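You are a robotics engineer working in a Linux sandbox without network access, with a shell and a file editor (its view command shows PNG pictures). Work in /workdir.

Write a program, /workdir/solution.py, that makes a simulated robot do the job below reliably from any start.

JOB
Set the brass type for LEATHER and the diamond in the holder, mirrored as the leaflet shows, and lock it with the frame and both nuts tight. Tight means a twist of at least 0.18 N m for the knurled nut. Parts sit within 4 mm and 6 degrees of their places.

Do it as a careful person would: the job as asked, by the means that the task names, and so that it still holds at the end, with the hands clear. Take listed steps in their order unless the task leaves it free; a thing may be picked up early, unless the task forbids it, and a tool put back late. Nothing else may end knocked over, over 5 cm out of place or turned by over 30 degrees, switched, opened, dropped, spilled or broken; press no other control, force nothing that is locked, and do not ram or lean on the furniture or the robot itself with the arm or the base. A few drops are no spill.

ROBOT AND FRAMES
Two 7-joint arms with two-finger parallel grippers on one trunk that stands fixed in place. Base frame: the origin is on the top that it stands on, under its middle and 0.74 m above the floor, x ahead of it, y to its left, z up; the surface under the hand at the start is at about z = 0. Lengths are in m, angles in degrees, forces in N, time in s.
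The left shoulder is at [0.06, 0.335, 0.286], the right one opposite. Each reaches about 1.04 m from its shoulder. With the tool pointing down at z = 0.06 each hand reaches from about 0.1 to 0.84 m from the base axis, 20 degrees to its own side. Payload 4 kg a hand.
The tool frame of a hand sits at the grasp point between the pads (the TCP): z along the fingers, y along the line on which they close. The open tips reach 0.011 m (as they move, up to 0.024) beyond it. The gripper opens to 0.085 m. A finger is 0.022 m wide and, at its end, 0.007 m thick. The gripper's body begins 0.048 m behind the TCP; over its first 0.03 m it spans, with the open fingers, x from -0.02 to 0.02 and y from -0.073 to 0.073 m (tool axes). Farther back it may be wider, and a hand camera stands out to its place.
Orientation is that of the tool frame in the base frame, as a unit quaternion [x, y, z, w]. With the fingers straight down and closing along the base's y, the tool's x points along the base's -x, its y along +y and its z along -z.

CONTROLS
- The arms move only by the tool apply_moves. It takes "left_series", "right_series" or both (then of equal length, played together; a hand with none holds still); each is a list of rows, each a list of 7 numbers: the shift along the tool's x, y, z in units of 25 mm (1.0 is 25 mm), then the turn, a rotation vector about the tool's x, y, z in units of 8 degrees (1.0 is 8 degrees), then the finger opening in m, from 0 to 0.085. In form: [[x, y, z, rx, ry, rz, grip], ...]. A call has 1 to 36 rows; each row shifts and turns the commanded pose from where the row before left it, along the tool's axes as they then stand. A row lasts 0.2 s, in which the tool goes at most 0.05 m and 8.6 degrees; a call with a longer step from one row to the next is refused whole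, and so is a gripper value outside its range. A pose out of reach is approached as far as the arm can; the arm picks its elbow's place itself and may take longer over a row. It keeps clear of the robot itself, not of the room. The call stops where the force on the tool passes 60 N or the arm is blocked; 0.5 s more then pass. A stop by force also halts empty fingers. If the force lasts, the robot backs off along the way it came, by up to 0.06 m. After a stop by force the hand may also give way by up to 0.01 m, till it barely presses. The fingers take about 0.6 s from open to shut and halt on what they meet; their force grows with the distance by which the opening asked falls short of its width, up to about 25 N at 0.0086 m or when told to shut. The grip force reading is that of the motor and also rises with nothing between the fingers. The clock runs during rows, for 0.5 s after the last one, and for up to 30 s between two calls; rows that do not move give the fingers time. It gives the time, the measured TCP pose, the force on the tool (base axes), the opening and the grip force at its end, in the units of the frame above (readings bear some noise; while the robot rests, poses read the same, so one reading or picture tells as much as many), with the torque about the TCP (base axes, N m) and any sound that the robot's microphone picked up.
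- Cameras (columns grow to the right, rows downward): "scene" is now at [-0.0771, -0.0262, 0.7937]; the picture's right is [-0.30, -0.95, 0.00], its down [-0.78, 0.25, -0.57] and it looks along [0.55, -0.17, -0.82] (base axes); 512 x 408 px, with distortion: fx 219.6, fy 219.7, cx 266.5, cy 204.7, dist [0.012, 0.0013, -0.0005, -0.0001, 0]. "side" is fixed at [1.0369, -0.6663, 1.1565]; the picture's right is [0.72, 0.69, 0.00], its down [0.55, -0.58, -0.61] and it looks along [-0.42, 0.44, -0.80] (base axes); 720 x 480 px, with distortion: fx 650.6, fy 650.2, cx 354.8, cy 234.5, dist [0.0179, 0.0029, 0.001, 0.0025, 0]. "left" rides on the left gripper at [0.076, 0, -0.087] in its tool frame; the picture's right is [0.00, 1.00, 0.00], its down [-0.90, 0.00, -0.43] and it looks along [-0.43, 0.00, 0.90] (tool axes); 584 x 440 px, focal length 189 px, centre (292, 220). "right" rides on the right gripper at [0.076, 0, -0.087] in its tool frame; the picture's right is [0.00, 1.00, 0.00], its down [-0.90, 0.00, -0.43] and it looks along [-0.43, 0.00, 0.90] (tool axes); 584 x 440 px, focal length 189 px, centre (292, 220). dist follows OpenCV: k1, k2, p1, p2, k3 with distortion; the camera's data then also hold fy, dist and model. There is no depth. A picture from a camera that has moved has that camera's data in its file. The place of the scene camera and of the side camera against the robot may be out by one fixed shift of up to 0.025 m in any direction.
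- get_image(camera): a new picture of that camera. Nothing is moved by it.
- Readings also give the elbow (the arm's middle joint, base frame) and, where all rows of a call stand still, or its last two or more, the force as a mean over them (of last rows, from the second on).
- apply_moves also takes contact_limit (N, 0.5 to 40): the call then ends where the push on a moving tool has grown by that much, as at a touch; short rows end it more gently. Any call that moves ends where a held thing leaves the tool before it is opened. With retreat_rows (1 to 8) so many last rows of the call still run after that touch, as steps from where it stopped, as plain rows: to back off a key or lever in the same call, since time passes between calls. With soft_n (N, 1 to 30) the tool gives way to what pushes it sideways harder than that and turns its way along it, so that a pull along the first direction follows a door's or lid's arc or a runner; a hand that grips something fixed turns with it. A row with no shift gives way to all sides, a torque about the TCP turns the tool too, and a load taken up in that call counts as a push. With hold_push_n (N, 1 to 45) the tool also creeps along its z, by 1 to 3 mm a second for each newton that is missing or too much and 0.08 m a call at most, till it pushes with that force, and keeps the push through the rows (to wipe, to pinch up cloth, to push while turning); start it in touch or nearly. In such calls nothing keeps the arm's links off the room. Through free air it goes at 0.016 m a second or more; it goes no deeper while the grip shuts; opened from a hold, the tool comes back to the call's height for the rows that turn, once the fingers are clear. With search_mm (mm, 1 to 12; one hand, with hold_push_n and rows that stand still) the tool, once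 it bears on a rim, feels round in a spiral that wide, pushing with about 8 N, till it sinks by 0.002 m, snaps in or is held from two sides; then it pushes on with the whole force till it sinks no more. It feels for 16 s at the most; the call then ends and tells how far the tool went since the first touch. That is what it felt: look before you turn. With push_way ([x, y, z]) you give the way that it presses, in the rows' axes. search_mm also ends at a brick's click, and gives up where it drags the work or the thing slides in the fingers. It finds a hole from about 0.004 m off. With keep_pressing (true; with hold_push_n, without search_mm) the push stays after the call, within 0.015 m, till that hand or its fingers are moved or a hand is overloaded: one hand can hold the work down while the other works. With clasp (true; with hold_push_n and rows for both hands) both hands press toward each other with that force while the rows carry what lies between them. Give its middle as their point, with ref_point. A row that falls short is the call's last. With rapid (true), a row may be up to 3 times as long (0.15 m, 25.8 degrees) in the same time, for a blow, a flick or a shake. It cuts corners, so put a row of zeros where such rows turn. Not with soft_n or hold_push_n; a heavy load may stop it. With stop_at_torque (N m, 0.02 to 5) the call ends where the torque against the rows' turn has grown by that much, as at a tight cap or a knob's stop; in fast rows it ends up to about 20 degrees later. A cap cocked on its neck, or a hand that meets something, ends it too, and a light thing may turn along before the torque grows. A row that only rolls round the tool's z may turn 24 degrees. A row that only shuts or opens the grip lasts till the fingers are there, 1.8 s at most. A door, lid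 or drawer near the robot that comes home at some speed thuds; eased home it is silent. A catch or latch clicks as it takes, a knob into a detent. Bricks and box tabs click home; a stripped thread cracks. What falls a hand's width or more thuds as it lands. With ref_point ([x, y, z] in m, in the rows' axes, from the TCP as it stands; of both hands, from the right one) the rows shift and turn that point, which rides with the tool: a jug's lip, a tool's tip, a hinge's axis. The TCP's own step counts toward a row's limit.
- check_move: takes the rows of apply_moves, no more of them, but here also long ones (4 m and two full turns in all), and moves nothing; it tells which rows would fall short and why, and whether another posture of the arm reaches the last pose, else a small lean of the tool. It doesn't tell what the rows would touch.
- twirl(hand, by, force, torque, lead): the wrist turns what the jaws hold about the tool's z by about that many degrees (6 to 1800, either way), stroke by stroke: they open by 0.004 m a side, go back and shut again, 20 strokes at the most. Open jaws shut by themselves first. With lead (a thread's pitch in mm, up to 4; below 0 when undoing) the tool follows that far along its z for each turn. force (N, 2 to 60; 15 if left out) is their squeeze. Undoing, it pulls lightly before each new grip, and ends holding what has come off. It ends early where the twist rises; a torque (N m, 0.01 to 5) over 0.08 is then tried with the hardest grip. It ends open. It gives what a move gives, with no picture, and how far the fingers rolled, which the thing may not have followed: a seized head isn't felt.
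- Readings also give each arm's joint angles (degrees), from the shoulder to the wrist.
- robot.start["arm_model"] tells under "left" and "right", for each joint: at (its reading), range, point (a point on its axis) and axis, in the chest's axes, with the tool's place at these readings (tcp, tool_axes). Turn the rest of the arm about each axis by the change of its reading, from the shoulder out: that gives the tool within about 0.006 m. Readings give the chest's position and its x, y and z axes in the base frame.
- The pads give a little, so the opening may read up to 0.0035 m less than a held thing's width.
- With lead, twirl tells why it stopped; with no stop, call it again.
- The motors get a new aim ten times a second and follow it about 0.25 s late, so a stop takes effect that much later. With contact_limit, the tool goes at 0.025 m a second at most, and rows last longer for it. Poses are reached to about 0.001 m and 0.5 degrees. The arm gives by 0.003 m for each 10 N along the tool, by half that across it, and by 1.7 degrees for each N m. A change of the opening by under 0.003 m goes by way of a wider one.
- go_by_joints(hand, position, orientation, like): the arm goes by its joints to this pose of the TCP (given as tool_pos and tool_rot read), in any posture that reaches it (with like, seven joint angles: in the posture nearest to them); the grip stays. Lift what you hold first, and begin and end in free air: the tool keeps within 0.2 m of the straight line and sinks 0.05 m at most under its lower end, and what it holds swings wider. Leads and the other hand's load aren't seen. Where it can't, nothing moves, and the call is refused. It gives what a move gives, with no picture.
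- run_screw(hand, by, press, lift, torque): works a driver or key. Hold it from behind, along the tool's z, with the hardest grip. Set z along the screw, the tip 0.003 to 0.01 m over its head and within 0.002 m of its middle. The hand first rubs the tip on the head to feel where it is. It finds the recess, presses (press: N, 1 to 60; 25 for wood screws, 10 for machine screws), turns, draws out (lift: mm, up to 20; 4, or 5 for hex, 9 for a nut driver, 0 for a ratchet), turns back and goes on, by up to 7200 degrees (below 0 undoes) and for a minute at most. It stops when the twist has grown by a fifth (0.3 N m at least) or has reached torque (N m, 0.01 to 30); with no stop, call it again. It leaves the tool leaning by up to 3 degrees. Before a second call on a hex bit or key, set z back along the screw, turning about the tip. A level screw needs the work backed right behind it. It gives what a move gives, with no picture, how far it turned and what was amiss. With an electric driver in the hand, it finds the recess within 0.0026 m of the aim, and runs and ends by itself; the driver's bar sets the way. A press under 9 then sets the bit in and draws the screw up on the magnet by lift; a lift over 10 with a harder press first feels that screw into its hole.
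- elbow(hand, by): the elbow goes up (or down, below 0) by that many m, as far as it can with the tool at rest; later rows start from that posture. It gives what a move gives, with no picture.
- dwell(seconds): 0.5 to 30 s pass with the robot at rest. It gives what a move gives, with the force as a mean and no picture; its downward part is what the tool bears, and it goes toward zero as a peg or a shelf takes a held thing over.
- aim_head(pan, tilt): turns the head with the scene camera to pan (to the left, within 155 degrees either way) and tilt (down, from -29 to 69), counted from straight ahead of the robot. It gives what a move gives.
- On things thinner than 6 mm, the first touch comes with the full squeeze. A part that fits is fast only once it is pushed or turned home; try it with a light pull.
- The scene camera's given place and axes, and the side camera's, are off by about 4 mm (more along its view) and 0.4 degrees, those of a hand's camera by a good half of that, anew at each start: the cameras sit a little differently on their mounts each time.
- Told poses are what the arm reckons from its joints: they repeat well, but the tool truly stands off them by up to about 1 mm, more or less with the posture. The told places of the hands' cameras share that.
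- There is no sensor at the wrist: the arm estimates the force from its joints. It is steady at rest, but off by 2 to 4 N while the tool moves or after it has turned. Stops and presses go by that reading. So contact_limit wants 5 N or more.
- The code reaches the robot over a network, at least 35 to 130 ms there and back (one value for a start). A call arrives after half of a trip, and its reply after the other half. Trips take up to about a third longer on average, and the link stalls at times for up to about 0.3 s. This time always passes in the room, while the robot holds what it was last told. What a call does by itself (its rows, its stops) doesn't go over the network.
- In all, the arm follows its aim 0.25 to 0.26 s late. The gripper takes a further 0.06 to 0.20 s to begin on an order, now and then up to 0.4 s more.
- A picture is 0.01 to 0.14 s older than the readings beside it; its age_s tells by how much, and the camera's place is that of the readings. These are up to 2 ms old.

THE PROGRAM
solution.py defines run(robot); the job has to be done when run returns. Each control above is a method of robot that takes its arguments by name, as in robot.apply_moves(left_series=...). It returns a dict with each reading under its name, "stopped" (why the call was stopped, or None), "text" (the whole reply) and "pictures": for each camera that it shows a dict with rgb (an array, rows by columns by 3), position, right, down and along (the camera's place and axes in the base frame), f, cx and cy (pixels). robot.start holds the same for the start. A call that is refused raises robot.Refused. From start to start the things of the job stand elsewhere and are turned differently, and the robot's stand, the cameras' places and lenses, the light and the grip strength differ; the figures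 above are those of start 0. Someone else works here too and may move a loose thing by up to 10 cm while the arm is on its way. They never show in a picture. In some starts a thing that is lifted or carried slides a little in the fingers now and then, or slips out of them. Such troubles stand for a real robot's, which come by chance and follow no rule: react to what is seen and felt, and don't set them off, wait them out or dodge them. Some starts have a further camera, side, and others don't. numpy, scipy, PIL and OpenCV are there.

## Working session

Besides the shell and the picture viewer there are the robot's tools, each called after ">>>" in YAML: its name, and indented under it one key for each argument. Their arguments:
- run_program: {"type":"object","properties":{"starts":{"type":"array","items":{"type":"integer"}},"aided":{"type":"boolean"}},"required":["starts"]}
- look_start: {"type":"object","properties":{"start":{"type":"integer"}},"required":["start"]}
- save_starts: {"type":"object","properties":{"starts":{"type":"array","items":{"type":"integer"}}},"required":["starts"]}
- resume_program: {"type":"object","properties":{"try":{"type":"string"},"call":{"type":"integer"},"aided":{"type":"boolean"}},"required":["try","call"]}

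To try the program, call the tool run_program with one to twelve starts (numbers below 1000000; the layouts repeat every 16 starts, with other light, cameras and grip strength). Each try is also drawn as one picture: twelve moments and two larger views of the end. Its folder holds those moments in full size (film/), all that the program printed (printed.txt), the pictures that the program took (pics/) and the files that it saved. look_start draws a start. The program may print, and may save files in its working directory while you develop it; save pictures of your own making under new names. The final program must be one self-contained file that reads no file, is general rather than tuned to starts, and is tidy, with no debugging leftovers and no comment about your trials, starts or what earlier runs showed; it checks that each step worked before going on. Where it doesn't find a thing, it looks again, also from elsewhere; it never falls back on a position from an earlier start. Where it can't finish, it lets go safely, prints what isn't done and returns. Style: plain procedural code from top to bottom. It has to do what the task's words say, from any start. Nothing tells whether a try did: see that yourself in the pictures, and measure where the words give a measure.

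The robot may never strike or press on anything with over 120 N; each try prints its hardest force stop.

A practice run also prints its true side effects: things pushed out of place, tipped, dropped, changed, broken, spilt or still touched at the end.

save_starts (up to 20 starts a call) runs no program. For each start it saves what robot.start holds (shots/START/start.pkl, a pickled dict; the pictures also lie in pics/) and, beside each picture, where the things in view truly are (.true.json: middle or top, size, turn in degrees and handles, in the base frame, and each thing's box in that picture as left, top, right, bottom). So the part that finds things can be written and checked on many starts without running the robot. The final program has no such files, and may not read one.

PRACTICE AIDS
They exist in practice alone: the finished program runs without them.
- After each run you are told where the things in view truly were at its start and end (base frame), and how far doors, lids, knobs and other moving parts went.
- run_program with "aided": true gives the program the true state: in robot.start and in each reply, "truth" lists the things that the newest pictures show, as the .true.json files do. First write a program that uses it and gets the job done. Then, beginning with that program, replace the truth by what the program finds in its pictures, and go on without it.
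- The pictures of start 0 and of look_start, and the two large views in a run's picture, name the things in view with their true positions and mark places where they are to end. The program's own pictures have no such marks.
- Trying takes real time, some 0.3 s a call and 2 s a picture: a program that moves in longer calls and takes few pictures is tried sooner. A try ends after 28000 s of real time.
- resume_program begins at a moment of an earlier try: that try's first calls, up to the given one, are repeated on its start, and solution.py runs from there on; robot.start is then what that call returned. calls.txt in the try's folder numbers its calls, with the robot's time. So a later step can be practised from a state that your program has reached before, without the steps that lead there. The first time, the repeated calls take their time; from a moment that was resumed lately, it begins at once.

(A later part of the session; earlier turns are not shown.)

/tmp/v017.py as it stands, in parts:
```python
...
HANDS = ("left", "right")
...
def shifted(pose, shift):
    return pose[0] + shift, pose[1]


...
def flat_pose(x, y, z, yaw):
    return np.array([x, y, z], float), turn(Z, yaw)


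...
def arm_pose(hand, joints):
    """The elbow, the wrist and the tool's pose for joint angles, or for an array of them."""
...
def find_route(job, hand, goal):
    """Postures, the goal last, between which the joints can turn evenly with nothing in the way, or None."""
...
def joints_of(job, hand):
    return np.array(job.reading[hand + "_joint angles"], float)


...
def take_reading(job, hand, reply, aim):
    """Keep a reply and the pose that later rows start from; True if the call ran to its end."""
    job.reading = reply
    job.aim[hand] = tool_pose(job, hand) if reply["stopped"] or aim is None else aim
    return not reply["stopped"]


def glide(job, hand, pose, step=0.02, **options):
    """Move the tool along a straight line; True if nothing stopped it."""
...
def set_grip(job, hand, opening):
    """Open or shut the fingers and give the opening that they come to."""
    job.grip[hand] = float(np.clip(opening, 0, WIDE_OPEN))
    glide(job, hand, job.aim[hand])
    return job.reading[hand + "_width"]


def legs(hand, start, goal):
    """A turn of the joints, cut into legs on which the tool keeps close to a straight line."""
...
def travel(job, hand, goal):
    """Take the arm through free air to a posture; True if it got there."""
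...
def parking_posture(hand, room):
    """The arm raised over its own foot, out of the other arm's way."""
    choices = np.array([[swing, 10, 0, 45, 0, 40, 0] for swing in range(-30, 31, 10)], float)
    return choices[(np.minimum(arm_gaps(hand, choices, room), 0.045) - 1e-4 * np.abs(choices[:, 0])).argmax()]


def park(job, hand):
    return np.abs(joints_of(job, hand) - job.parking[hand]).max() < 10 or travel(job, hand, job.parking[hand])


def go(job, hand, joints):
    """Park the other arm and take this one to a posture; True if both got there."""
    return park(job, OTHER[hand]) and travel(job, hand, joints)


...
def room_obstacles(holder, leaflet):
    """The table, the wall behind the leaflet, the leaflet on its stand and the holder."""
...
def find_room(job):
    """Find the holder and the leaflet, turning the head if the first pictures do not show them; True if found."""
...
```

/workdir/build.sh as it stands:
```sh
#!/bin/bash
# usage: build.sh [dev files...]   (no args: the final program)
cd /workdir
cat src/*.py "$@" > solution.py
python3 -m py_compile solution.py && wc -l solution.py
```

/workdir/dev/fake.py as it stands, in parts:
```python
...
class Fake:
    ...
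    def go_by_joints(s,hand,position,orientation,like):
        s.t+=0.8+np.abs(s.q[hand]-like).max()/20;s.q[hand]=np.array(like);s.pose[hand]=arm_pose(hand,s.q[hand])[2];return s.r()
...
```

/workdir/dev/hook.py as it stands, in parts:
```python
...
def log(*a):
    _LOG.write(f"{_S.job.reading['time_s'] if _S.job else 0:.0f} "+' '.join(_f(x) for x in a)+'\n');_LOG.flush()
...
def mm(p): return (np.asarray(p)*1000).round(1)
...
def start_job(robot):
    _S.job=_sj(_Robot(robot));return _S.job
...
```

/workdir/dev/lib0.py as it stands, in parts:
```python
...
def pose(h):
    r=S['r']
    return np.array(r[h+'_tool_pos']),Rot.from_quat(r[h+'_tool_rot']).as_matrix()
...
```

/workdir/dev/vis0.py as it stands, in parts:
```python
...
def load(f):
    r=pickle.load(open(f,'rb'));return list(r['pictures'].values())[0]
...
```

```bash
cd /workdir && for s in 34 35; do echo == $s; grep -E "seen_hold|lower|STOPPED|SOUND|recognise.*$|LOOK" runs/017_start$s/log.txt | awk '$1>240' | cut -c1-135 | head -48; done
```

```text
== 34
244 seen_hold 144 [-1.8 -0 1.1 0 4.8 -0] w 18.7 (L off [-1.7 0.3 0.2] 0 0)
250 lower [0.5 0.3 0.2] stop (0.1 1.9 0.6)
267 seen_hold 160 [0.4 0.2 -0.3 -0 -0.1 -0] w 18.7 (E off [-0.7 1.1 0.1] 156 0)
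277 seen_hold 164 [-0.3 0.1 0.2 0 4.8 -0] w 18.7 (E off [1 0.1 0.1] 0 0)
282 lower [-1.2 0.6 -0.1] stop (-3 -1.3 2.4)
294 seen_hold 179 [0.2 -0.4 0.1 0 0.6 0] w 19 (A off [0.5 0.7 0] -110 0)
305 seen_hold 184 [-0 -0.4 -0 0 1.4 0] w 19 (A off [0.3 -0.1 -0.2] 0 0)
311 lower [-0.1 -0.2 -0] stop (0.6 0.8 0.5)
332 seen_hold 201 [-0.9 0.2 0.6 0 1.1 -0] w 19 (T off [-0.2 0.2 -0.5] -96 0)
338 seen_hold 205 [-0.2 0.3 0.2 0 3.9 -0] w 18.7 (T off [-0.7 -0.3 -2.2] 0 0)
343 lower [-0.3 0.4 2.5] stop (-0.3 0.9 0.2)
360 seen_hold 222 [-0.9 0.3 0.6 -0 2.2 -0] w 19 (H off [-0.3 0.3 -0.2] -167 0)
362 SOUND (heard: thud)
364 STOPPED apply_moves stopped in row 1 (right hand): the held thing left the tool; the commanded pose is now the
366 LOOK AGAIN H [489 -42.3 114]
375 recognise (231 233 235) [474 20.4 16] ((T 0.027 0 22 -0.2) (T 0.029 0 -158 -0.2) (L 0.051 0 -157 -0.2)) (H off [0 0.9 -0.4] -158 10
405 lower [0.5 0.1 5.7] stop (-0.5 -0.9 1.7)
406 lower [0.3 -0.1 5.5] stop (-0.3 0.1 -0.1)
421 recognise (256 258 260) [500 -152 13.6] ((H 0.101 0 172 1) (H 0.101 0 -8 1) (T 0.528 0.009 90 1)) (H off [-0.2 -0.6 0] -8 0) cpu 1.
430 seen_hold 267 [0.2 -0.3 0.1 0 -1.6 -0] w 19 (H off [1.1 0.3 0] -9 0)
432 STOPPED go_by_joints stopped (right hand): the held thing left the tool; the commanded pose is now the measured
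434 LOOK AGAIN H [503 -138 92.2]
444 recognise (275 277 279) [501 -150 16] ((H 0.098 0 172 1) (H 0.098 0 -8 1) (F 0.601 0.009 173 1)) (H off [-0.3 -0.2 0] -8 0) cpu 1.2
460 seen_hold 286 [0.4 0.2 -0.3 -0 1 0] w 19 (H off [-1.2 -0.1 0.4] -9 0)
473 seen_hold 291 [0.9 0.2 -0.6 -0 5.5 -0] w 18.7 (H off [2.3 -0.1 -1.9] -180 1)
478 lower [-1.2 0.4 1.9] stop (-3.1 0.4 0)
489 seen_hold 305 [0.6 -0.2 0.4 -0 -2.7 -0] w 19 (E off [0.4 0.5 0.1] 149 0)
504 seen_hold 309 [0 -0.2 0 0 1.5 0] w 19 (E off [0.5 0.1 -0.1] -1 0)
509 lower [0.3 0.3 -0.1] stop (0 -1 0.1)
532 lower [0.3 0.1 -0.1] stop (0.1 -1 1.3)
542 recognise (334 336 338) [500 -152 12] ((R 0.081 0 -135 1) (F 0.255 0 -134 1) (F 0.856 0 -170 1)) (R off [-0.5 -0.9 0] -135 0) cpu 1
556 seen_hold 345 [0.2 -0.2 0.1 0 -0.8 -0] w 19 (R off [0.3 0 -0.1] -135 0)
565 seen_hold 349 [0.1 -0.2 0.1 0 -0.7 -0] w 19 (R off [-0 0.4 -0.1] 0 0)
571 lower [0 -0.1 -0] stop (1.2 -1 1.2)
584 seen_hold 363 [-0 0.2 0 -0 1.5 -0] w 18.7 (D off [0.2 1.2 0] 98 0)
592 seen_hold 367 [0.8 0.3 -0.5 -0 4.5 -0] w 18.7 (D off [-0.8 0.3 -1.9] -180 1)
596 lower [-0.2 -0 9.9] stop (-0.5 -0.2 0.4)
647 lower [0 0.4 3] stop (-1.2 -0.1 0)
656 recognise (389 391 393) [500 58 12] ((D 0.113 0 97 1) (D 0.113 0 -83 1) (L 0.643 0 -79 1)) (D off [0.5 -0.7 0] 98 0) cpu 0.847
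664 seen_hold 400 [0 0.4 -0 -0 1.7 0] w 18.7 (D off [0.1 1.3 0.2] 99 0)
672 seen_hold 404 [-0.2 0.3 0.1 -0 3.2 -0] w 18.7 (D off [0.8 -0.1 0.8] 0 0)
678 lower [0 0.1 -0.4] stop (0.7 -0.8 2)
720 lower [0.3 -0.3 -4.3]  (-0.2 0.5 -1.3)
723 LOOK AGAIN frame [762 -59.6 37.7]
== 35
258 seen_hold 145 [-0.3 -0.6 0.2 0 2 -0] w 18.8 (L off [0.4 -0.2 -0.2] -19 0)
258 STOPPED apply_moves stopped in row 6 (left hand): the held thing left the tool; the commanded pose is now the 
264 LOOK AGAIN L [557 -44.2 114]
283 recognise (155 157 159) [330 -212 16] ((D 0.044 0 -19 0) (D 0.044 0 161 0) (L 0.049 0 -19 0)) (L off [-1 0.9 1.5] 161 90) cpu 1.54
312 lower [1.1 0.8 4.5] stop (-0.5 -0.2 0.1)
314 lower [0.7 0.5 4.2] stop (-0.7 0.4 0.6)
329 recognise (180 182 184) [501 56.4 12] ((L 0.136 0 10 1) (L 0.136 0 11 1) (L 0.345 0 -169 1)) (L off [-1.8 1.7 0] 11 0) cpu 1.69
338 seen_hold 191 [-0.3 -0.5 0.2 0 0.8 -0] w 19.2 (L off [-0.1 0.7 -0.1] 8 0)
342 seen_hold 195 [-0.8 -0.7 0.5 0 3.5 -0] w 19.2 (L off [-0.2 0.6 -0.1] -1 0)
348 lower [0.1 -0.1 0.1] stop (-0.4 -0.4 1.2)
362 seen_hold 209 [-0.7 0.4 -0.5 -0 1.9 0] w 18.8 (E off [-0.6 3.1 0] -81 0)
370 seen_hold 213 [-2 0.4 -1.4 -0 4.3 0] w 18.8 (E off [-1.8 1.3 -1.3] 0 0)
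382 lower [-0.1 0.3 2.1] stop (0.9 0.1 -0.6)
392 recognise (223 225 227) [501 56.4 12] ((E 0.109 0 -81 1) (E 0.456 0.009 -76 1) (L 0.865 0 -57 1)) (E off [-1.7 1.2 0] -81 0) cpu 1.
404 seen_hold 234 [-0 0.3 -0 0 0.7 0] w 19.2 (E off [-0.5 0.7 -0.2] -157 0)
416 seen_hold 238 [0.2 0.4 0.2 -0 0.8 0] w 19.2 (E off [-0.8 1 0.8] -1 0)
422 lower [-0.7 0.6 0.1] stop (0 -0.3 0.9)
445 seen_hold 255 [1 0.2 0.7 -0 0 0] w 18.8 (A off [-0.2 0.8 0.1] 22 0)
451 seen_hold 259 [-0.4 -0.2 -0.3 0 3.1 0] w 18.8 (A off [-0.3 0 -2] 0 1)
464 lower [0.1 -0.5 1.9] stop (0.4 0.5 -0.2)
482 recognise (272 274 276) [501 -154 12] ((A 0.117 0 81 1) (A 0.209 0 -41 1) (A 0.219 0 -158 1)) (A off [-1 1.1 0] 82 0) cpu 1.17
492 seen_hold 283 [0.6 -0.6 -0.4 0 -1 0] w 19.2 (A off [0.5 1.9 -0.2] 81 0)
501 seen_hold 287 [0 -0.3 -0 -0 2 -0] w 18.8 (A off [1 1.4 0] 0 0)
507 lower [-1.3 0.7 -0.1] stop (-3.6 -1.4 1.5)
552 recognise (313 315 317) [129 37 16] ((T 0.127 0.009 64 1) (T 0.257 0.009 -116 1) (T 0.534 0 62 1)) (T off [-1.4 0.7 0] 63 0) cpu 1.
561 seen_hold 324 [0.1 0.5 0.1 -0 0.8 0] w 19.2 (T off [-1.2 0.1 0] 65 0)
566 seen_hold 328 [-0.7 1.1 -0.5 -0 7 0] w 19.2 (T off [-0.4 1.6 0.2] 1 0)
572 lower [-0.1 0.7 0.1] stop (1.7 -0.3 1.3)
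585 seen_hold 342 [0.5 -0.5 -0.3 -0 2.7 0] w 18.8 (H off [-1.9 1.6 0] 138 0)
587 STOPPED go_by_joints stopped (right hand): the held thing left the tool; the commanded pose is now the measured
591 LOOK AGAIN H [476 -17 111]
601 recognise (350 352 354) [413 50.5 16] ((H 0.093 0 163 1) (H 0.093 0 -17 1) (L 0.9 0 5 1)) (H off [-1.2 1.9 0] 163 0) cpu 1.23
610 seen_hold 361 [0.2 -0.4 -0.1 -0 2.5 -0] w 18.8 (H off [-2 1.6 0] 163 0)
621 seen_hold 365 [-0.1 -0.4 0.1 -0 3.5 -0] w 18.8 (H off [1.5 0.5 0.6] 0 0)
627 lower [-1.3 0.5 0.1] stop (-2.8 -0.5 1)
641 seen_hold 379 [-0.2 -0.3 0.1 -0 1.9 -0] w 18.8 (E off [-0.3 0.5 -0.1] -81 0)
649 seen_hold 383 [-0.6 -0.5 0.4 -0 4 -0] w 18.8 (E off [-0.3 1.2 -0.2] 0 0)
655 lower [0.1 0.3 -0.1] stop (0.5 -0.1 1.2)
665 seen_hold 397 [0.6 0.4 0.4 -0 -1.2 -0] w 19.2 (R off [0.1 0.6 0.7] 141 0)
679 seen_hold 401 [0.2 0.3 0.1 -0 -0.6 -0] w 18.8 (R off [-0.3 1.2 0.3] 0 0)
685 lower [-0.3 0.1 -0.4] stop (0.6 0.3 0.8)
706 seen_hold 418 [0.2 0 0.1 0 -0 -0] w 18.8 (D off [0.7 -0.5 -0] 161 0)
712 seen_hold 422 [0.9 0.1 0.6 0 -6.1 -0] w 18.8 (D off [1.2 0.4 0.3] 180 0)
717 lower [-0.4 0.7 10.2] stop (-0.1 0.8 0.7)
729 lower [-0.1 0.1 -0] stop (-0.6 0.5 1.9)
745 recognise (440 442 444) [501 56.4 12] ((D 0.092 0 160 1) (D 0.092 0 -20 1) (L 0.838 0 168 1)) (D off [-0.8 1.3 0] 161 0) cpu 1.18
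756 seen_hold 451 [0.2 0.3 0.2 -0 1.4 0] w 19.2 (D off [-0.3 1.1 -0.4] 160 0)
758 STOPPED go_by_joints stopped (right hand): the held thing left the tool; the commanded pose is now the measured
```

```bash
cd /workdir && awk '$1>800' runs/017_start33/log.txt | cut -c1-170 | grep -v "REFUSED\|TRAVEL\|PUT"; echo; grep -B4 -A2 SEARCH runs/017_start36/log.txt | cut -c1-130 | head -16;  grep -h "fit_camera\|^[0-9]* holder" runs/017_start3[2-9]/log.txt | cut -c1-120
```

```text
802 == plan nut [949 -108 11.5] skip 0 (right move lean 40 to [440 -152 11.5]) cpu 1.67
808 sighted 392 nut  [-0.3 0.3 0 0 0 0] 0.0302 (nut off [0.5 -0.1 0.5] 107 0)
821 lower [1.6 0.1 0.1]  (-3 1.3 1.9)
831 recognise (405 407 409) [930 -109 11.5] ((nut 0.042 0 0 1) (nut 0.103 0 96 0) (nut 0.109 0 72 0)) (nut off [0.8 0.5 0.5] 107 0) cpu 1.3
831 == plan nut [931 -108 11.5] skip 0 (right move lean 40 to [440 -152 11.5]) cpu 1.65
838 sighted 412 nut  [0.3 -0.4 0 0 0 0] 0.0257 (nut off [0.6 0.9 0.5] 107 0)
851 lower [0.8 0.3 0.2]  (-0.9 1.2 2.6)
861 recognise (425 427 429) [913 -109 11.5] ((nut 0.036 0 0 1) (nut 0.11 0 31 0) (nut 0.111 0 95 0)) (nut off [0.2 0.8 0.5] 106 0) cpu 1.35
861 == plan nut [914 -109 11.5] skip 1 (right move lean 40 to [500 -153 11.5]) cpu 1.69
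869 sighted 432 nut  [-0.3 -0.2 0 0 0 0] 0.0313 (nut off [0.6 1 0.5] 106 0)
890 lower [0.3 0.7 0.3] stop (0.5 -1.3 -0.1)
906 recognise (447 449 451) [500 -153 11.5] ((nut 0.033 0 1 1) (nut 0.136 0 -23 0) (nut 0.145 0 -45 0)) (nut off [0.4 0.3 0.5] 166 0) cpu 1.6
906 == plan nut [500 -151 11.5] skip 1 (right seat lean 0 to [605 -42.7 47.5]) cpu 0.164
911 sighted 454 nut  [-0.3 0 0 0 0 0] 0.0491 (nut off [0.7 0.3 0.5] 166 0)
916 seen_hold 458 [0.1 -0.2 -0.2 -1.5 -0.9 -0] w 25.2 (nut off [0.5 -0.3 0.9] 166 0)
921 seen_hold 462 [0 -0.2 -0.1 0.5 0.3 -0] w 25.2 (nut off [0.4 -0.4 0.4] -165 0)
925 lower [-0.2 1 11.6] stop (-0.7 -0.6 0.6)
926 SEARCH (the right tool went since the first touch: [-0.0001, -0.0003, -0.002])
944 insert ok [-0.7 0.5 4.7]
944 twirl 720 0.2 720 None
1002 twirl 720 0.2 720 None
1062 twirl 720 0.2 720 None
1123 twirl 720 0.2 11 the twist at the wrist rose to the torqu
1134 twirl 40 0.5 40 None
1142 tighten False [-0.3 0.7 -2.7] (nut off [-0.3 0.7 1] 169 0)
1144 PRINT UNSURE nut
1150 PRINT Done: the type is set and locked.
1150 end cpu 51.7 calls 477

467 sighted 266 L  [-0.8 1.7 0 0 0 1.3] 0.0615 (L off [0.1 0.3 0] 140 0)
472 seen_hold 270 [0.9 0.3 0.7 0 0 -0] w 19.1 (L off [0.1 -0 -0.1] 141 0)
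483 seen_hold 274 [1.3 0.1 1 0 -5.8 -0] w 19.1 (L off [-0 -0.3 -0.5] 0 0)
488 lower [-0.4 0.3 6.2] stop (-0.2 -1.2 -0.2)
489 SEARCH (the left tool went since the first touch: [-0.0009, 0.0001, -0.006] stopped in row 2 (left hand): it sank and bears ag
493 insert ok [-1.3 0.3 0.1]
495 sighted 283 L seat [0.6 -0.6 0 0 0 -0.6] 0.0216 (L off [-0.6 0.6 0] 0 0)
--
502 sighted 286 E  [0.2 1.6 0 0 0 -0.4] 0.0615 (E off [-1 0.6 0] -127 0)
506 seen_hold 290 [-0.4 -0.2 0.3 -0 1 -0] w 18.9 (E off [-0 -0.3 0.1] -127 0)
514 seen_hold 294 [-0.9 -0.2 0.6 -0 4.2 -0] w 18.9 (E off [0.6 0.1 0.9] 0 0)
519 lower [-0.7 0 6.2] stop (-1.8 1.6 -0.1)
520 SEARCH (the left tool went since the first touch: [-0.0009, 0.0006, -0.0062] stopped in row 2 (left hand): it sank and bears a
523 insert ok [-1.5 0.5 -0.2]
525 sighted 303 E seat [0.1 -0.7 0 0 0 -0] 0.0364 (E off [-1.3 1.7 0] 0 0)
--
36 fit_camera 4 [1.3 1 0 0 0 0] [-2.46 0.888 3.16 0.0836 0.0435 -0.0145] 1.01 cpu 1.84
60 fit_camera 4 [0.1 -1.4 0 0 0 -0.2] [-1.03 -1.6 2.1 -0.19 -0.0344 -0.0264] 0.965 cpu 1.84
60 holder [499 -42.4 0] -0.178 (right left)
37 fit_camera 4 [1.7 0.9 0 0 0 0.2] [-2.44 -0.893 -3.84 -0.221 0.21 -0.113] 0.998 cpu 1.75
60 fit_camera 4 [0.2 -1.5 0 0 0 -0.3] [-0.847 1.11 -3.4 0.0328 -0.223 0.0907] 1 cpu 1.84
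60 holder [500 -42.6 0] -0.0849 (right left)
36 fit_camera 4 [-1 1.1 0 0 0 0] [-0.639 1.4 -3.09 -0.118 0.108 0.0317] 1.01 cpu 1.81
60 fit_camera 4 [-0.8 0.9 0 0 0 -0.1] [-0.794 1.75 0.107 0.00807 -0.0418 0.148] 1 cpu 1.78
60 holder [500 -42 0] -0.0552 (right left)
37 fit_camera 4 [-3.9 0.2 0 0 0 -0.1] [-3.13 -0.461 -0.474 -0.0107 -0.231 0.148] 0.965 cpu 1.85
61 fit_camera 4 [0.9 0.2 0 0 0 0.1] [-1.14 1.28 0.543 0.158 0.0244 -0.0103] 0.984 cpu 1.79
61 holder [501 -43.6 0] -0.00307 (right left)
37 fit_camera 4 [-5.4 2.9 0 0 0 0] [1.58 -1.34 1.22 -0.238 -0.0258 -0.021] 0.98 cpu 1.75
60 fit_camera 4 [-0.8 2.2 0 0 0 0.2] [-1.19 1.4 -0.944 0.0478 0.177 -0.251] 0.995 cpu 1.77
60 holder [500 -40.8 0] 0.204 (right left)
37 fit_camera 4 [-3.7 1.1 0 0 0 0] [-0.525 1.25 -0.0188 -0.04 0.156 -0.0415] 1 cpu 1.74
59 fit_camera 4 [1.6 0 0 0 0 -0] [-0.0849 0.454 1.95 0.178 -0.0725 -0.0651] 1.01 cpu 1.84
59 holder [500 -42.9 0] -0.0124 (right left)
34 fit_camera 3 [1.6 1.3 0 0 0 0] [1.97 0.667 -1.65 0.288 -0.0491 -0.213] 0.996 cpu 1.31
57 fit_camera 4 [-1.1 -0.4 0 0 0 -0.1] [-2.77 -0.74 3.33 0.198 -0.296 -0.0713] 0.987 cpu 1.78
57 holder [395 -242 0] -45 (right left)
37 fit_camera 4 [2.2 -7 0 0 0 1] [0.547 1.89 2 -0.112 0.0023 -0.185] 0.995 cpu 1.75
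61 fit_camera 4 [1.9 0.9 0 0 0 -0.1] [-1.6 1.88 -1.94 0.0694 -0.401 -0.141] 1 cpu 1.75
61 holder [502 -42.1 0] -0.074 (right left)
```

View /workdir/runs/017_start35/film.png

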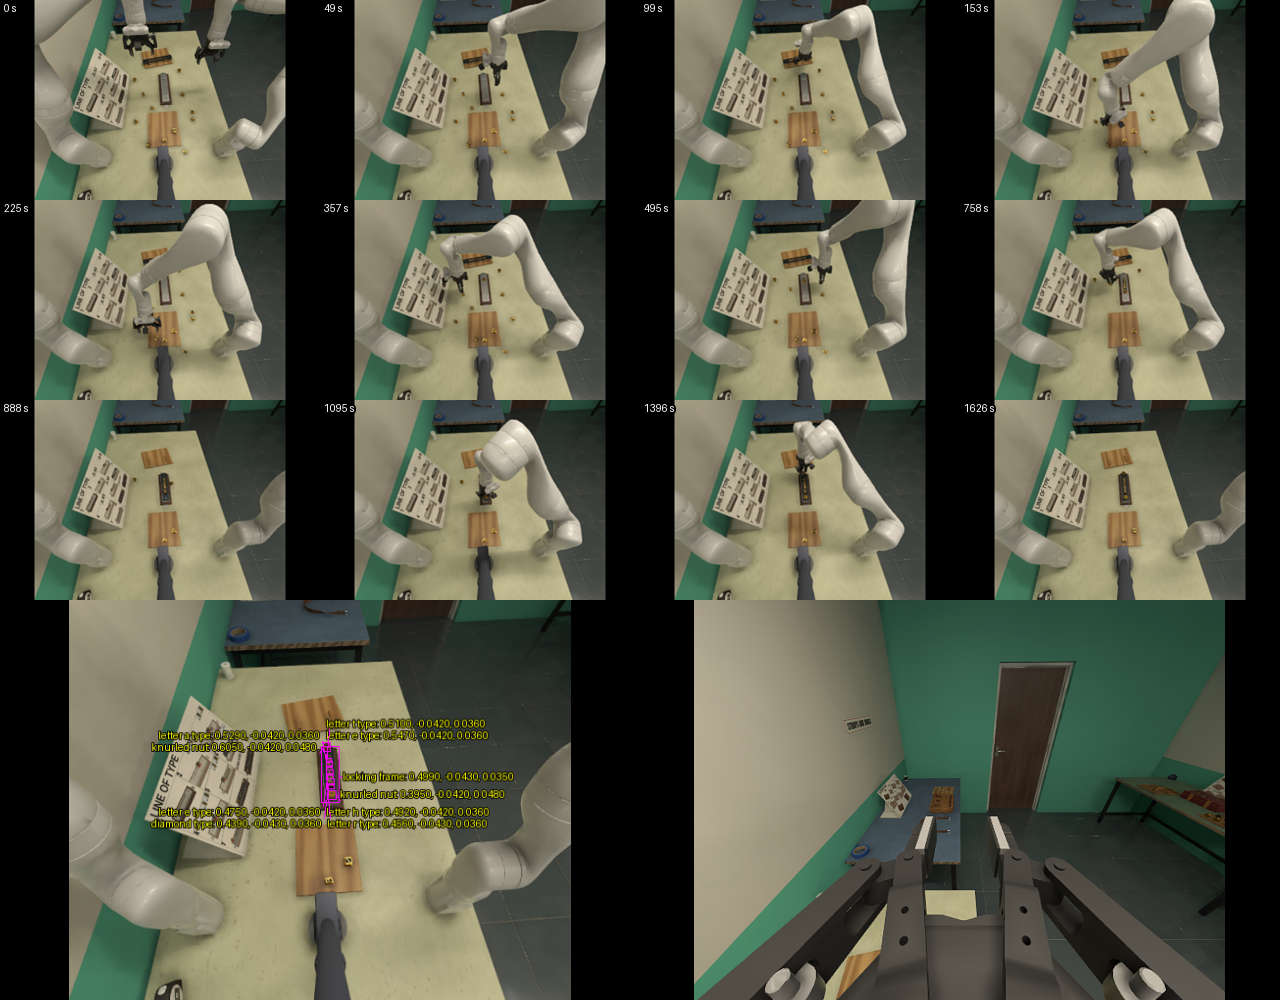

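```bash
cd /workdir
cat > dev/e15.py <<'E'
def run(robot):
    job=start_job(robot);find_room(job)
    for h in HANDS: park(job,h)
    def tryq(H,q,like=True):
        q=np.array(q,float);pose=arm_pose(H,q)[2]
        try:
            r=robot.go_by_joints(hand=H,position=pose[0].tolist(),orientation=Rotation.from_matrix(pose[1]).as_quat().tolist(),**({'like':q.tolist()} if like else {}))
            take_reading(job,H,r,pose);log('ok',q,'->',joints_of(job,H),mm(pose[0]),r['stopped']);return True
        except robot.Refused as e: log('refused',q,mm(pose[0]),str(e)[:200]);return False
    for H,a,b in [('right',[17.6,71,0.4,38.7,16.6,32.3,-25.7],[-3.74,39.6,0,117,120,-47.4,-31.7]),
                  ('right',[19.5,31.4,-17.8,127,91.1,22.7,61],[-16.5,54.9,0,114,113,-68.1,-11.7]),
                  ('left',[15.6,33.5,-8.1,79.1,-76.9,17.5,57.6],[63.7,44.7,0,108,-91.9,-45,41.3])]:
        a,b=np.array(a),np.array(b);a[1]-=4;log('---',H)
        log('go',go(job,H,a));route=find_route(job,H,b);log('route',route)
        if route:
            L=legs(H,joints_of(job,H),route[0]);log('legs',L)
            q0=joints_of(job,H)
            if not tryq(H,L[0]):
                for s in np.linspace(0,1,9)[1:]: tryq(H,q0+(L[0]-q0)*s)
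            log(travel(job,H,b))
        park(job,H)
E
./build.sh dev/hook.py dev/e15.py
```

```text
1535 solution.py
```

>>> run_program:
  starts: [33]
  aided: true

```text
start 33: the program ran to its end; ended at 70 s after 20 calls; force stops 0; side effects: none; picture: runs/018_start33/film.png
truly, at the start (base frame, m): letter l type middle [0.303, -0.009, 0.021], turned 22.0 degrees; letter e type middle [0.126, -0.105, 0.021], turned -82.0 degrees; letter a type middle [0.551, 0.053, 0.012], turned 99.0 degrees; letter t type middle [0.12, 0.102, 0.012], turned -89.0 degrees; letter h type middle [0.347, -0.106, 0.012], turned -73.0 degrees; letter e type middle [0.52, -0.188, 0.012], turned 54.0 degrees; letter r type middle [0.551, -0.133, 0.012], turned 77.0 degrees; diamond type middle [0.421, 0.07, 0.012], turned 121.0 degrees; locking frame middle [0.735, 0.045, 0.024], turned 82.0 degrees; knurled nut middle [0.786, -0.02, 0.021], turned -151.0 degrees; knurled nut middle [0.949, -0.108, 0.012], turned 107.0 degrees; leaflet middle [0.48, 0.316, 0.133], turned -2.0 degrees; type board middle [0.203, -0.05, 0.005], turned 1.0 degrees
truly, at the end (base frame, m): letter l type middle [0.303, -0.009, 0.021], turned 22.0 degrees; letter e type middle [0.126, -0.105, 0.021], turned -82.0 degrees; letter a type middle [0.551, 0.053, 0.012], turned 99.0 degrees; letter t type middle [0.12, 0.102, 0.012], turned -89.0 degrees; letter h type middle [0.347, -0.106, 0.012], turned -73.0 degrees; letter e type middle [0.52, -0.188, 0.012], turned 54.0 degrees; letter r type middle [0.551, -0.133, 0.012], turned 77.0 degrees; diamond type middle [0.421, 0.07, 0.012], turned 121.0 degrees; locking frame middle [0.735, 0.045, 0.024], turned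 82.0 degrees; knurled nut middle [0.786, -0.02, 0.021], turned -151.0 degrees; knurled nut middle [0.949, -0.108, 0.012], turned 107.0 degrees
```

```bash
cd /workdir && sed 's/[-0-9.]*e-1[0-9]/0/g' runs/018*/log.txt | cut -c1-220
```

```text
17 --- right
20 go True
20 route ([-3.74 39.6 0 117 120 -47.4 -31.7])
20 legs ([6.73 53.2 0.65 78.2 67.2 -7.85 -27.9] [-3.74 39.6 0 117 120 -47.4 -31.7])
23 ok [6.73 53.2 0.65 78.2 67.2 -7.85 -27.9] -> [5.6 53.1 -0.4 78.4 65.9 -7.8 -25.5] [865 -208 139] None
27 True
34 --- right
40 go True
40 route ([-13.9 36.2 -11.9 105 113 -36.4 -0.347] [-16.5 54.9 0 114 113 -68.1 -11.7])
40 legs ([-13.9 36.2 -11.9 105 113 -36.4 -0.347])
44 ok [-13.9 36.2 -11.9 105 113 -36.4 -0.347] -> [-14.1 36.6 -11.2 104 113 -37.3 -0.3] [622 -192 170] None
47 True
55 --- left
60 go True
60 route ([63.7 44.7 0 108 -91.9 -45 41.3])
60 legs ([63.7 44.7 0 108 -91.9 -45 41.3])
63 ok [63.7 44.7 0 108 -91.9 -45 41.3] -> [63.1 44.5 -0.4 109 -90.6 -45.2 40.1] [493 -46.9 108] None
64 True
```

```bash
cd /workdir && grep -n "" runs/017_start36/calls.txt | awk -F'[: ]' '$3>245 && $3<256' | head; grep -B3 -A4 "1037 REF" runs/017_start39/log.txt | cut -c1-200; cat > dev/e15.py <<'E'
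def run(robot):
    job=start_job(robot);find_room(job)
    for h in HANDS: park(job,h)
    def tryq(H,q,like=True):
        q=np.array(q,float);pose=arm_pose(H,q)[2]
        try:
            r=robot.go_by_joints(hand=H,position=pose[0].tolist(),orientation=Rotation.from_matrix(pose[1]).as_quat().tolist(),**({'like':q.tolist()} if like else {}))
            take_reading(job,H,r,pose);log('ok',q,'->',joints_of(job,H),mm(pose[0]),r['stopped']);return True
        except robot.Refused as e: log('refused',q,mm(pose[0]),str(e)[:200]);return False
    for H,a,b in [('right',[17.6,71,0.4,38.7,16.6,32.3,-25.7],[-3.74,39.6,0,117,120,-47.4,-31.7]),
                  ('right',[19.5,31.4,-17.8,127,91.1,22.7,61],[-16.5,54.9,0,114,113,-68.1,-11.7]),
                  ('left',[15.6,33.5,-8.1,79.1,-76.9,17.5,57.6],[63.7,44.7,0,108,-91.9,-45,41.3]),
                  ('left',[29.8,9.5,1.2,45.9,-2.3,39.6,1.9],[22,55.1,0,58.7,0,66.2,-25.8])]:
        a,b=np.array(a),np.array(b);log('---',H,mm(arm_pose(H,a)[2][0]));set_grip(job,H,0.025)
        log('go',go(job,H,a),joints_of(job,H));route=find_route(job,H,b);log('route',route)
        if route:
            L=legs(H,joints_of(job,H),route[0]);log('legs',L)
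            q0=joints_of(job,H)
            if not tryq(H,L[0]):
                for s in np.linspace(0,1,9)[1:]: tryq(H,q0+(L[0]-q0)*s)
            log(travel(job,H,b))
        park(job,H)
E
./build.sh dev/hook.py dev/e15.py
```

```text
146:146 246.3 s go_by_joints
147:147 246.4 s get_image
148:148 247.4 s apply_moves
149:149 249.2 s apply_moves
150:150 250.4 s apply_moves
151:151 252.2 s apply_moves
152:152 253.1 s apply_moves
153:153 254.2 s apply_moves
154:154 255.9 s apply_moves
1028 tighten False [0.4 -0.8 5.9] (nut off [-1.5 -0 1] -25 0)
1030 PRINT UNSURE nut
1030 == plan nut [646 98.1 11.5] skip 0 (left seat lean 0 to [606 -43 47.5]) cpu 0.128
1037 REFUSED go_by_joints it found no way there; nothing moved
1037 TRAVEL FAILED left [29.8 9.5 1.2 45.9 -2.3 39.6 1.9] [22 55.1 -7.44e-15 58.7 -2.37e-16 66.2 -25.8]
1037 TAKE FAILED
1037 == plan nut [646 98.1 11.5] skip 0 (left seat lean 0 to [606 -43 47.5]) cpu 0.125
1042 sighted 455 nut  [-2 -0.4 0 0 0 0] 0.051 (nut off [-0.6 1.3 0.5] -107 0)
1536 solution.py
```

>>> run_program:
  starts: [39]
  aided: true

```text
start 39: the program ran to its end; ended at 84 s after 28 calls; force stops 0; side effects: none; picture: runs/019_start39/film.png
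truly, at the start (base frame, m): letter l type middle [0.237, -0.189, 0.012], turned -169.0 degrees; letter e type middle [0.474, 0.063, 0.012], turned 69.0 degrees; letter a type middle [0.146, 0.123, 0.01], turned -122.0 degrees; letter t type middle [0.5, -0.138, 0.012], turned -80.0 degrees; letter h type middle [0.387, -0.256, 0.012], turned 35.0 degrees; letter e type middle [0.197, 0.034, 0.021], turned -92.0 degrees; letter r type middle [0.316, 0.235, 0.012], turned -40.0 degrees; diamond type middle [0.402, 0.045, 0.012], turned -84.0 degrees; locking frame middle [0.805, -0.077, 0.024], turned 75.0 degrees; knurled nut middle [0.644, 0.099, 0.012], turned -107.0 degrees; knurled nut middle [0.614, -0.142, 0.012], turned -113.0 degrees; leaflet middle [0.577, 0.273, 0.133], turned 1.0 degrees; type board middle [0.206, 0.004, 0.005], turned -4.0 degrees; letter n type middle [0.175, -0.057, 0.021], turned -6.0 degrees; letter f type middle [0.128, 0.009, 0.021], turned 1.0 degrees
truly, at the end (base frame, m): letter l type middle [0.237, -0.189, 0.012], turned -169.0 degrees; letter e type middle [0.474, 0.063, 0.012], turned 69.0 degrees; letter a type middle [0.146, 0.123, 0.01], turned -122.0 degrees; letter t type middle [0.5, -0.138, 0.012], turned -80.0 degrees; letter h type middle [0.387, -0.256, 0.012], turned 35.0 degrees; letter e type middle [0.197, 0.034, 0.021], turned -92.0 degrees; letter r type middle [0.316, 0.235, 0.012], turned -40.0 degrees; diamond type middle [0.402, 0.045, 0.012], turned -84.0 degrees; locking frame middle [0.805, -0.077, 0.024], turned 75.0 degrees; knurled nut middle [0.644, 0.099, 0.012], turned -107.0 degrees; knurled nut middle [0.614, -0.142, 0.012], turned -113.0 degrees
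```

```bash
cd /workdir && sed 's/[-0-9.]*e-1[0-9]/0/g' runs/019*/log.txt | cut -c1-220
```

```text
17 --- right [920 -115 79.6]
22 go True [17 70.7 0.1 39.5 16.8 31.7 -25.6]
22 route ([7.41 50.8 9.4 69.3 60.5 -8.62 -32.6] [-3.74 39.6 0 117 120 -47.4 -31.7])
22 legs ([7.41 50.8 9.4 69.3 60.5 -8.62 -32.6])
25 ok [7.41 50.8 9.4 69.3 60.5 -8.62 -32.6] -> [6.2 50.4 8.1 69.6 60.7 -8.6 -31.8] [933 -276 261] None
28 True
36 --- right [477 -152 80.9]
44 go True [20.1 31.4 -15.8 127 92 21.4 60.9]
44 route ([-12.8 39.3 -4.1 88.3 101 -44.5 5.03] [-16.5 54.9 0 114 113 -68.1 -11.7])
44 legs ([-12.8 39.3 -4.1 88.3 101 -44.5 5.03])
48 ok [-12.8 39.3 -4.1 88.3 101 -44.5 5.03] -> [-13.5 39.4 -4.4 87.8 103 -44.8 4.4] [751 -235 262] None
50 True
58 --- left [756 -40.6 393]
64 go True [14.3 33.6 -9.1 79.3 -77.2 17.7 58.5]
64 route ([63.7 44.7 0 108 -91.9 -45 41.3])
64 legs ([63.7 44.7 0 108 -91.9 -45 41.3])
68 ok [63.7 44.7 0 108 -91.9 -45 41.3] -> [63 44.3 -0.3 109 -90.8 -44.8 40.4] [493 -46.9 108] None
69 True
75 --- left [614 21.5 852]
77 go True [30.3 8.9 3.2 46.8 -4.6 39.1 3.5]
77 route ([22 55.1 0 58.7 0 66.2 -25.8])
77 legs ([22 55.1 0 58.7 0 66.2 -25.8])
80 ok [22 55.1 0 58.7 0 66.2 -25.8] -> [21.8 54.7 0.8 59.5 -0.7 65.7 -25] [647 98 90] None
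81 True
```

```bash
cd /workdir && cat > dev/e16.py <<'E'
def run(robot):
    job=start_job(robot);job.holder=flat_pose(.5,-.0408,0,.2);job.leaflet=flat_pose(.561,.211,0,-4);job.room=room_obstacles(job.holder,job.leaflet)
    job.parking={h:parking_posture(h,job.room) for h in HANDS};H='right';job.grip[H]=0;job.load[H]=np.array([[0,0,.015,.024]])
    def tryq(H,q,like=True):
        q=np.array(q,float);pose=arm_pose(H,q)[2];q0=joints_of(job,H);w=arm_pose(H,np.linspace(q0,q,15))[2][0]
        info=('zmin',mm(w[:,2].min()),'dev',mm(np.linalg.norm(w-np.linspace(w[0],w[-1],15),axis=1).max()))
        try:
            r=robot.go_by_joints(hand=H,position=pose[0].tolist(),orientation=Rotation.from_matrix(pose[1]).as_quat().tolist(),**({'like':q.tolist()} if like else {}))
            take_reading(job,H,r,pose);log('ok',q,'->',joints_of(job,H),mm(pose[0]),r['stopped'],info);return True
        except robot.Refused as e: log('refused',q,mm(pose[0]),info,str(e)[:200]);return False
    b=np.array([-16.5,54.9,0,114,113,-68.1,-11.7]);a=joints_of(job,H);log(a,job.reading['right_width'])
    route=find_route(job,H,b);log('route',route);L=legs(H,a,route[0]);log('legs',L)
    for q in (L[0],L[0],(a+L[0])/2,a+(L[0]-a)/4,a+(L[0]-a)/10):
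        if tryq(H,q): tryq(H,a)
    for rise in (0.02,0.02,0.03):
        glide(job,H,shifted(job.aim[H],rise*Z));a=joints_of(job,H)
        if tryq(H,L[0]): break
    for q in L[1:]+route[1:]: tryq(H,q)
E
./build.sh dev/hook.py dev/e16.py
```

```text
1532 solution.py
```

>>> resume_program:
  try: "017_start36"
  call: 151
  aided: true

```text
start 36: the program ran to its end; ended at 265 s after 15 calls; force stops 0; side effects: ty sort is still touched; picture: runs/020_start36/film.png
truly, at the start (base frame, m): letter l type middle [0.281, -0.131, 0.008], turned 63.0 degrees; letter e type middle [0.194, -0.171, 0.012], turned -127.0 degrees; letter a type middle [0.55, 0.034, 0.012], turned -147.0 degrees; letter t type middle [0.134, 0.046, 0.021], turned 114.0 degrees; letter h type middle [0.455, 0.096, 0.012], turned -77.0 degrees; letter e type middle [0.504, 0.101, 0.012], turned 23.0 degrees; letter r type middle [0.215, -0.236, 0.012], turned -59.0 degrees; diamond type middle [0.243, 0.19, 0.012], turned 78.0 degrees; locking frame middle [0.797, 0.028, 0.024], turned 57.0 degrees; knurled nut middle [0.518, -0.231, 0.012], turned 14.0 degrees; knurled nut middle [0.797, -0.113, 0.021], turned -18.0 degrees; leaflet middle [0.568, 0.307, 0.133], turned -4.0 degrees; type board middle [0.2, -0.012, 0.005], turned 0.0 degrees; letter n type middle [0.174, -0.074, 0.021], turned -2.0 degrees
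truly, at the end (base frame, m): letter l type middle [0.492, -0.153, 0.13], turned -67.0 degrees; letter e type middle [0.194, -0.171, 0.012], turned -127.0 degrees; letter a type middle [0.55, 0.034, 0.012], turned -147.0 degrees; letter t type middle [0.134, 0.046, 0.021], turned 114.0 degrees; letter h type middle [0.455, 0.096, 0.012], turned -77.0 degrees; letter e type middle [0.504, 0.101, 0.012], turned 23.0 degrees; letter r type middle [0.215, -0.236, 0.012], turned -59.0 degrees; diamond type middle [0.243, 0.19, 0.012], turned 78.0 degrees; locking frame middle [0.797, 0.028, 0.024], turned 57.0 degrees; knurled nut middle [0.518, -0.231, 0.012], turned 14.0 degrees; knurled nut middle [0.797, -0.113, 0.021], turned -18.0 degrees; letter n type middle [0.174, -0.074, 0.021], turned -2.0 degrees; type board middle [0.2, -0.012, 0.005], turned 0.0 degrees; letter f type middle [0.122, -0.012, 0.021], turned 5.0 degrees; frame rest middle [0.831, 0.006, 0.011], turned -33.0 degrees
```

```bash
cd /workdir && sed 's/[-0-9.]*e-1[0-9]/0/g' runs/020*/log.txt | cut -c1-240
```

```text
252 [19.5 31.4 -17.8 127 91.1 22.7 61] 0.0189
252 route ([-21.1 37.9 5.94 99.9 84.3 -30.9 21.9] [-16.5 54.9 0 114 113 -68.1 -11.7])
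252 legs ([-21.1 37.9 5.94 99.9 84.3 -30.9 21.9])
252 refused [-21.1 37.9 5.94 99.9 84.3 -30.9 21.9] [720 -485 190] (zmin 79.6 dev 69.9) it found no way there; nothing moved
252 refused [-21.1 37.9 5.94 99.9 84.3 -30.9 21.9] [720 -485 190] (zmin 79.6 dev 69.9) it found no way there; nothing moved
254 ok [-0.814 34.7 -5.93 114 87.7 -4.08 41.4] -> [-1.8 34.8 -6.1 113 92 -4.3 37.7] [625 -262 106] None (zmin 79.6 dev 17)
257 ok [19.5 31.4 -17.8 127 91.1 22.7 61] -> [19.5 31.6 -16.7 127 92.7 21.8 60] [475 -153 80.1] None (zmin 79.9 dev 17.7)
258 ok [9.34 33 -11.9 120 89.4 9.31 51.2] -> [7.9 33.3 -12.5 120 90.3 9.2 51.4] [549 -193 84.6] None (zmin 77.9 dev 3.9)
259 ok [19.5 31.4 -17.8 127 91.1 22.7 61] -> [19.2 31.6 -16.7 127 91.9 21.6 61.3] [475 -153 80.1] None (zmin 79.3 dev 4.3)
260 ok [15.4 32.1 -15.4 124 90.4 17.3 57.1] -> [14.4 32.4 -15.6 124 91.9 17.2 56.6] [503 -166 79.8] None (zmin 78 dev 0.5)
262 ok [19.5 31.4 -17.8 127 91.1 22.7 61] -> [19.6 31.7 -16.6 127 92.8 22 60] [475 -153 80.1] None (zmin 78.2 dev 0.8)
262 refused [-21.1 37.9 5.94 99.9 84.3 -30.9 21.9] [720 -485 190] (zmin 97.8 dev 69.4) it found no way there; nothing moved
264 refused [-21.1 37.9 5.94 99.9 84.3 -30.9 21.9] [720 -485 190] (zmin 119 dev 71.5) it found no way there; nothing moved
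265 refused [-21.1 37.9 5.94 99.9 84.3 -30.9 21.9] [720 -485 190] (zmin 148 dev 76) it found no way there; nothing moved
265 refused [-16.5 54.9 0 114 113 -68.1 -11.7] [439 -172 84.3] (zmin 70.3 dev 95.3) it found no way there; nothing moved
```

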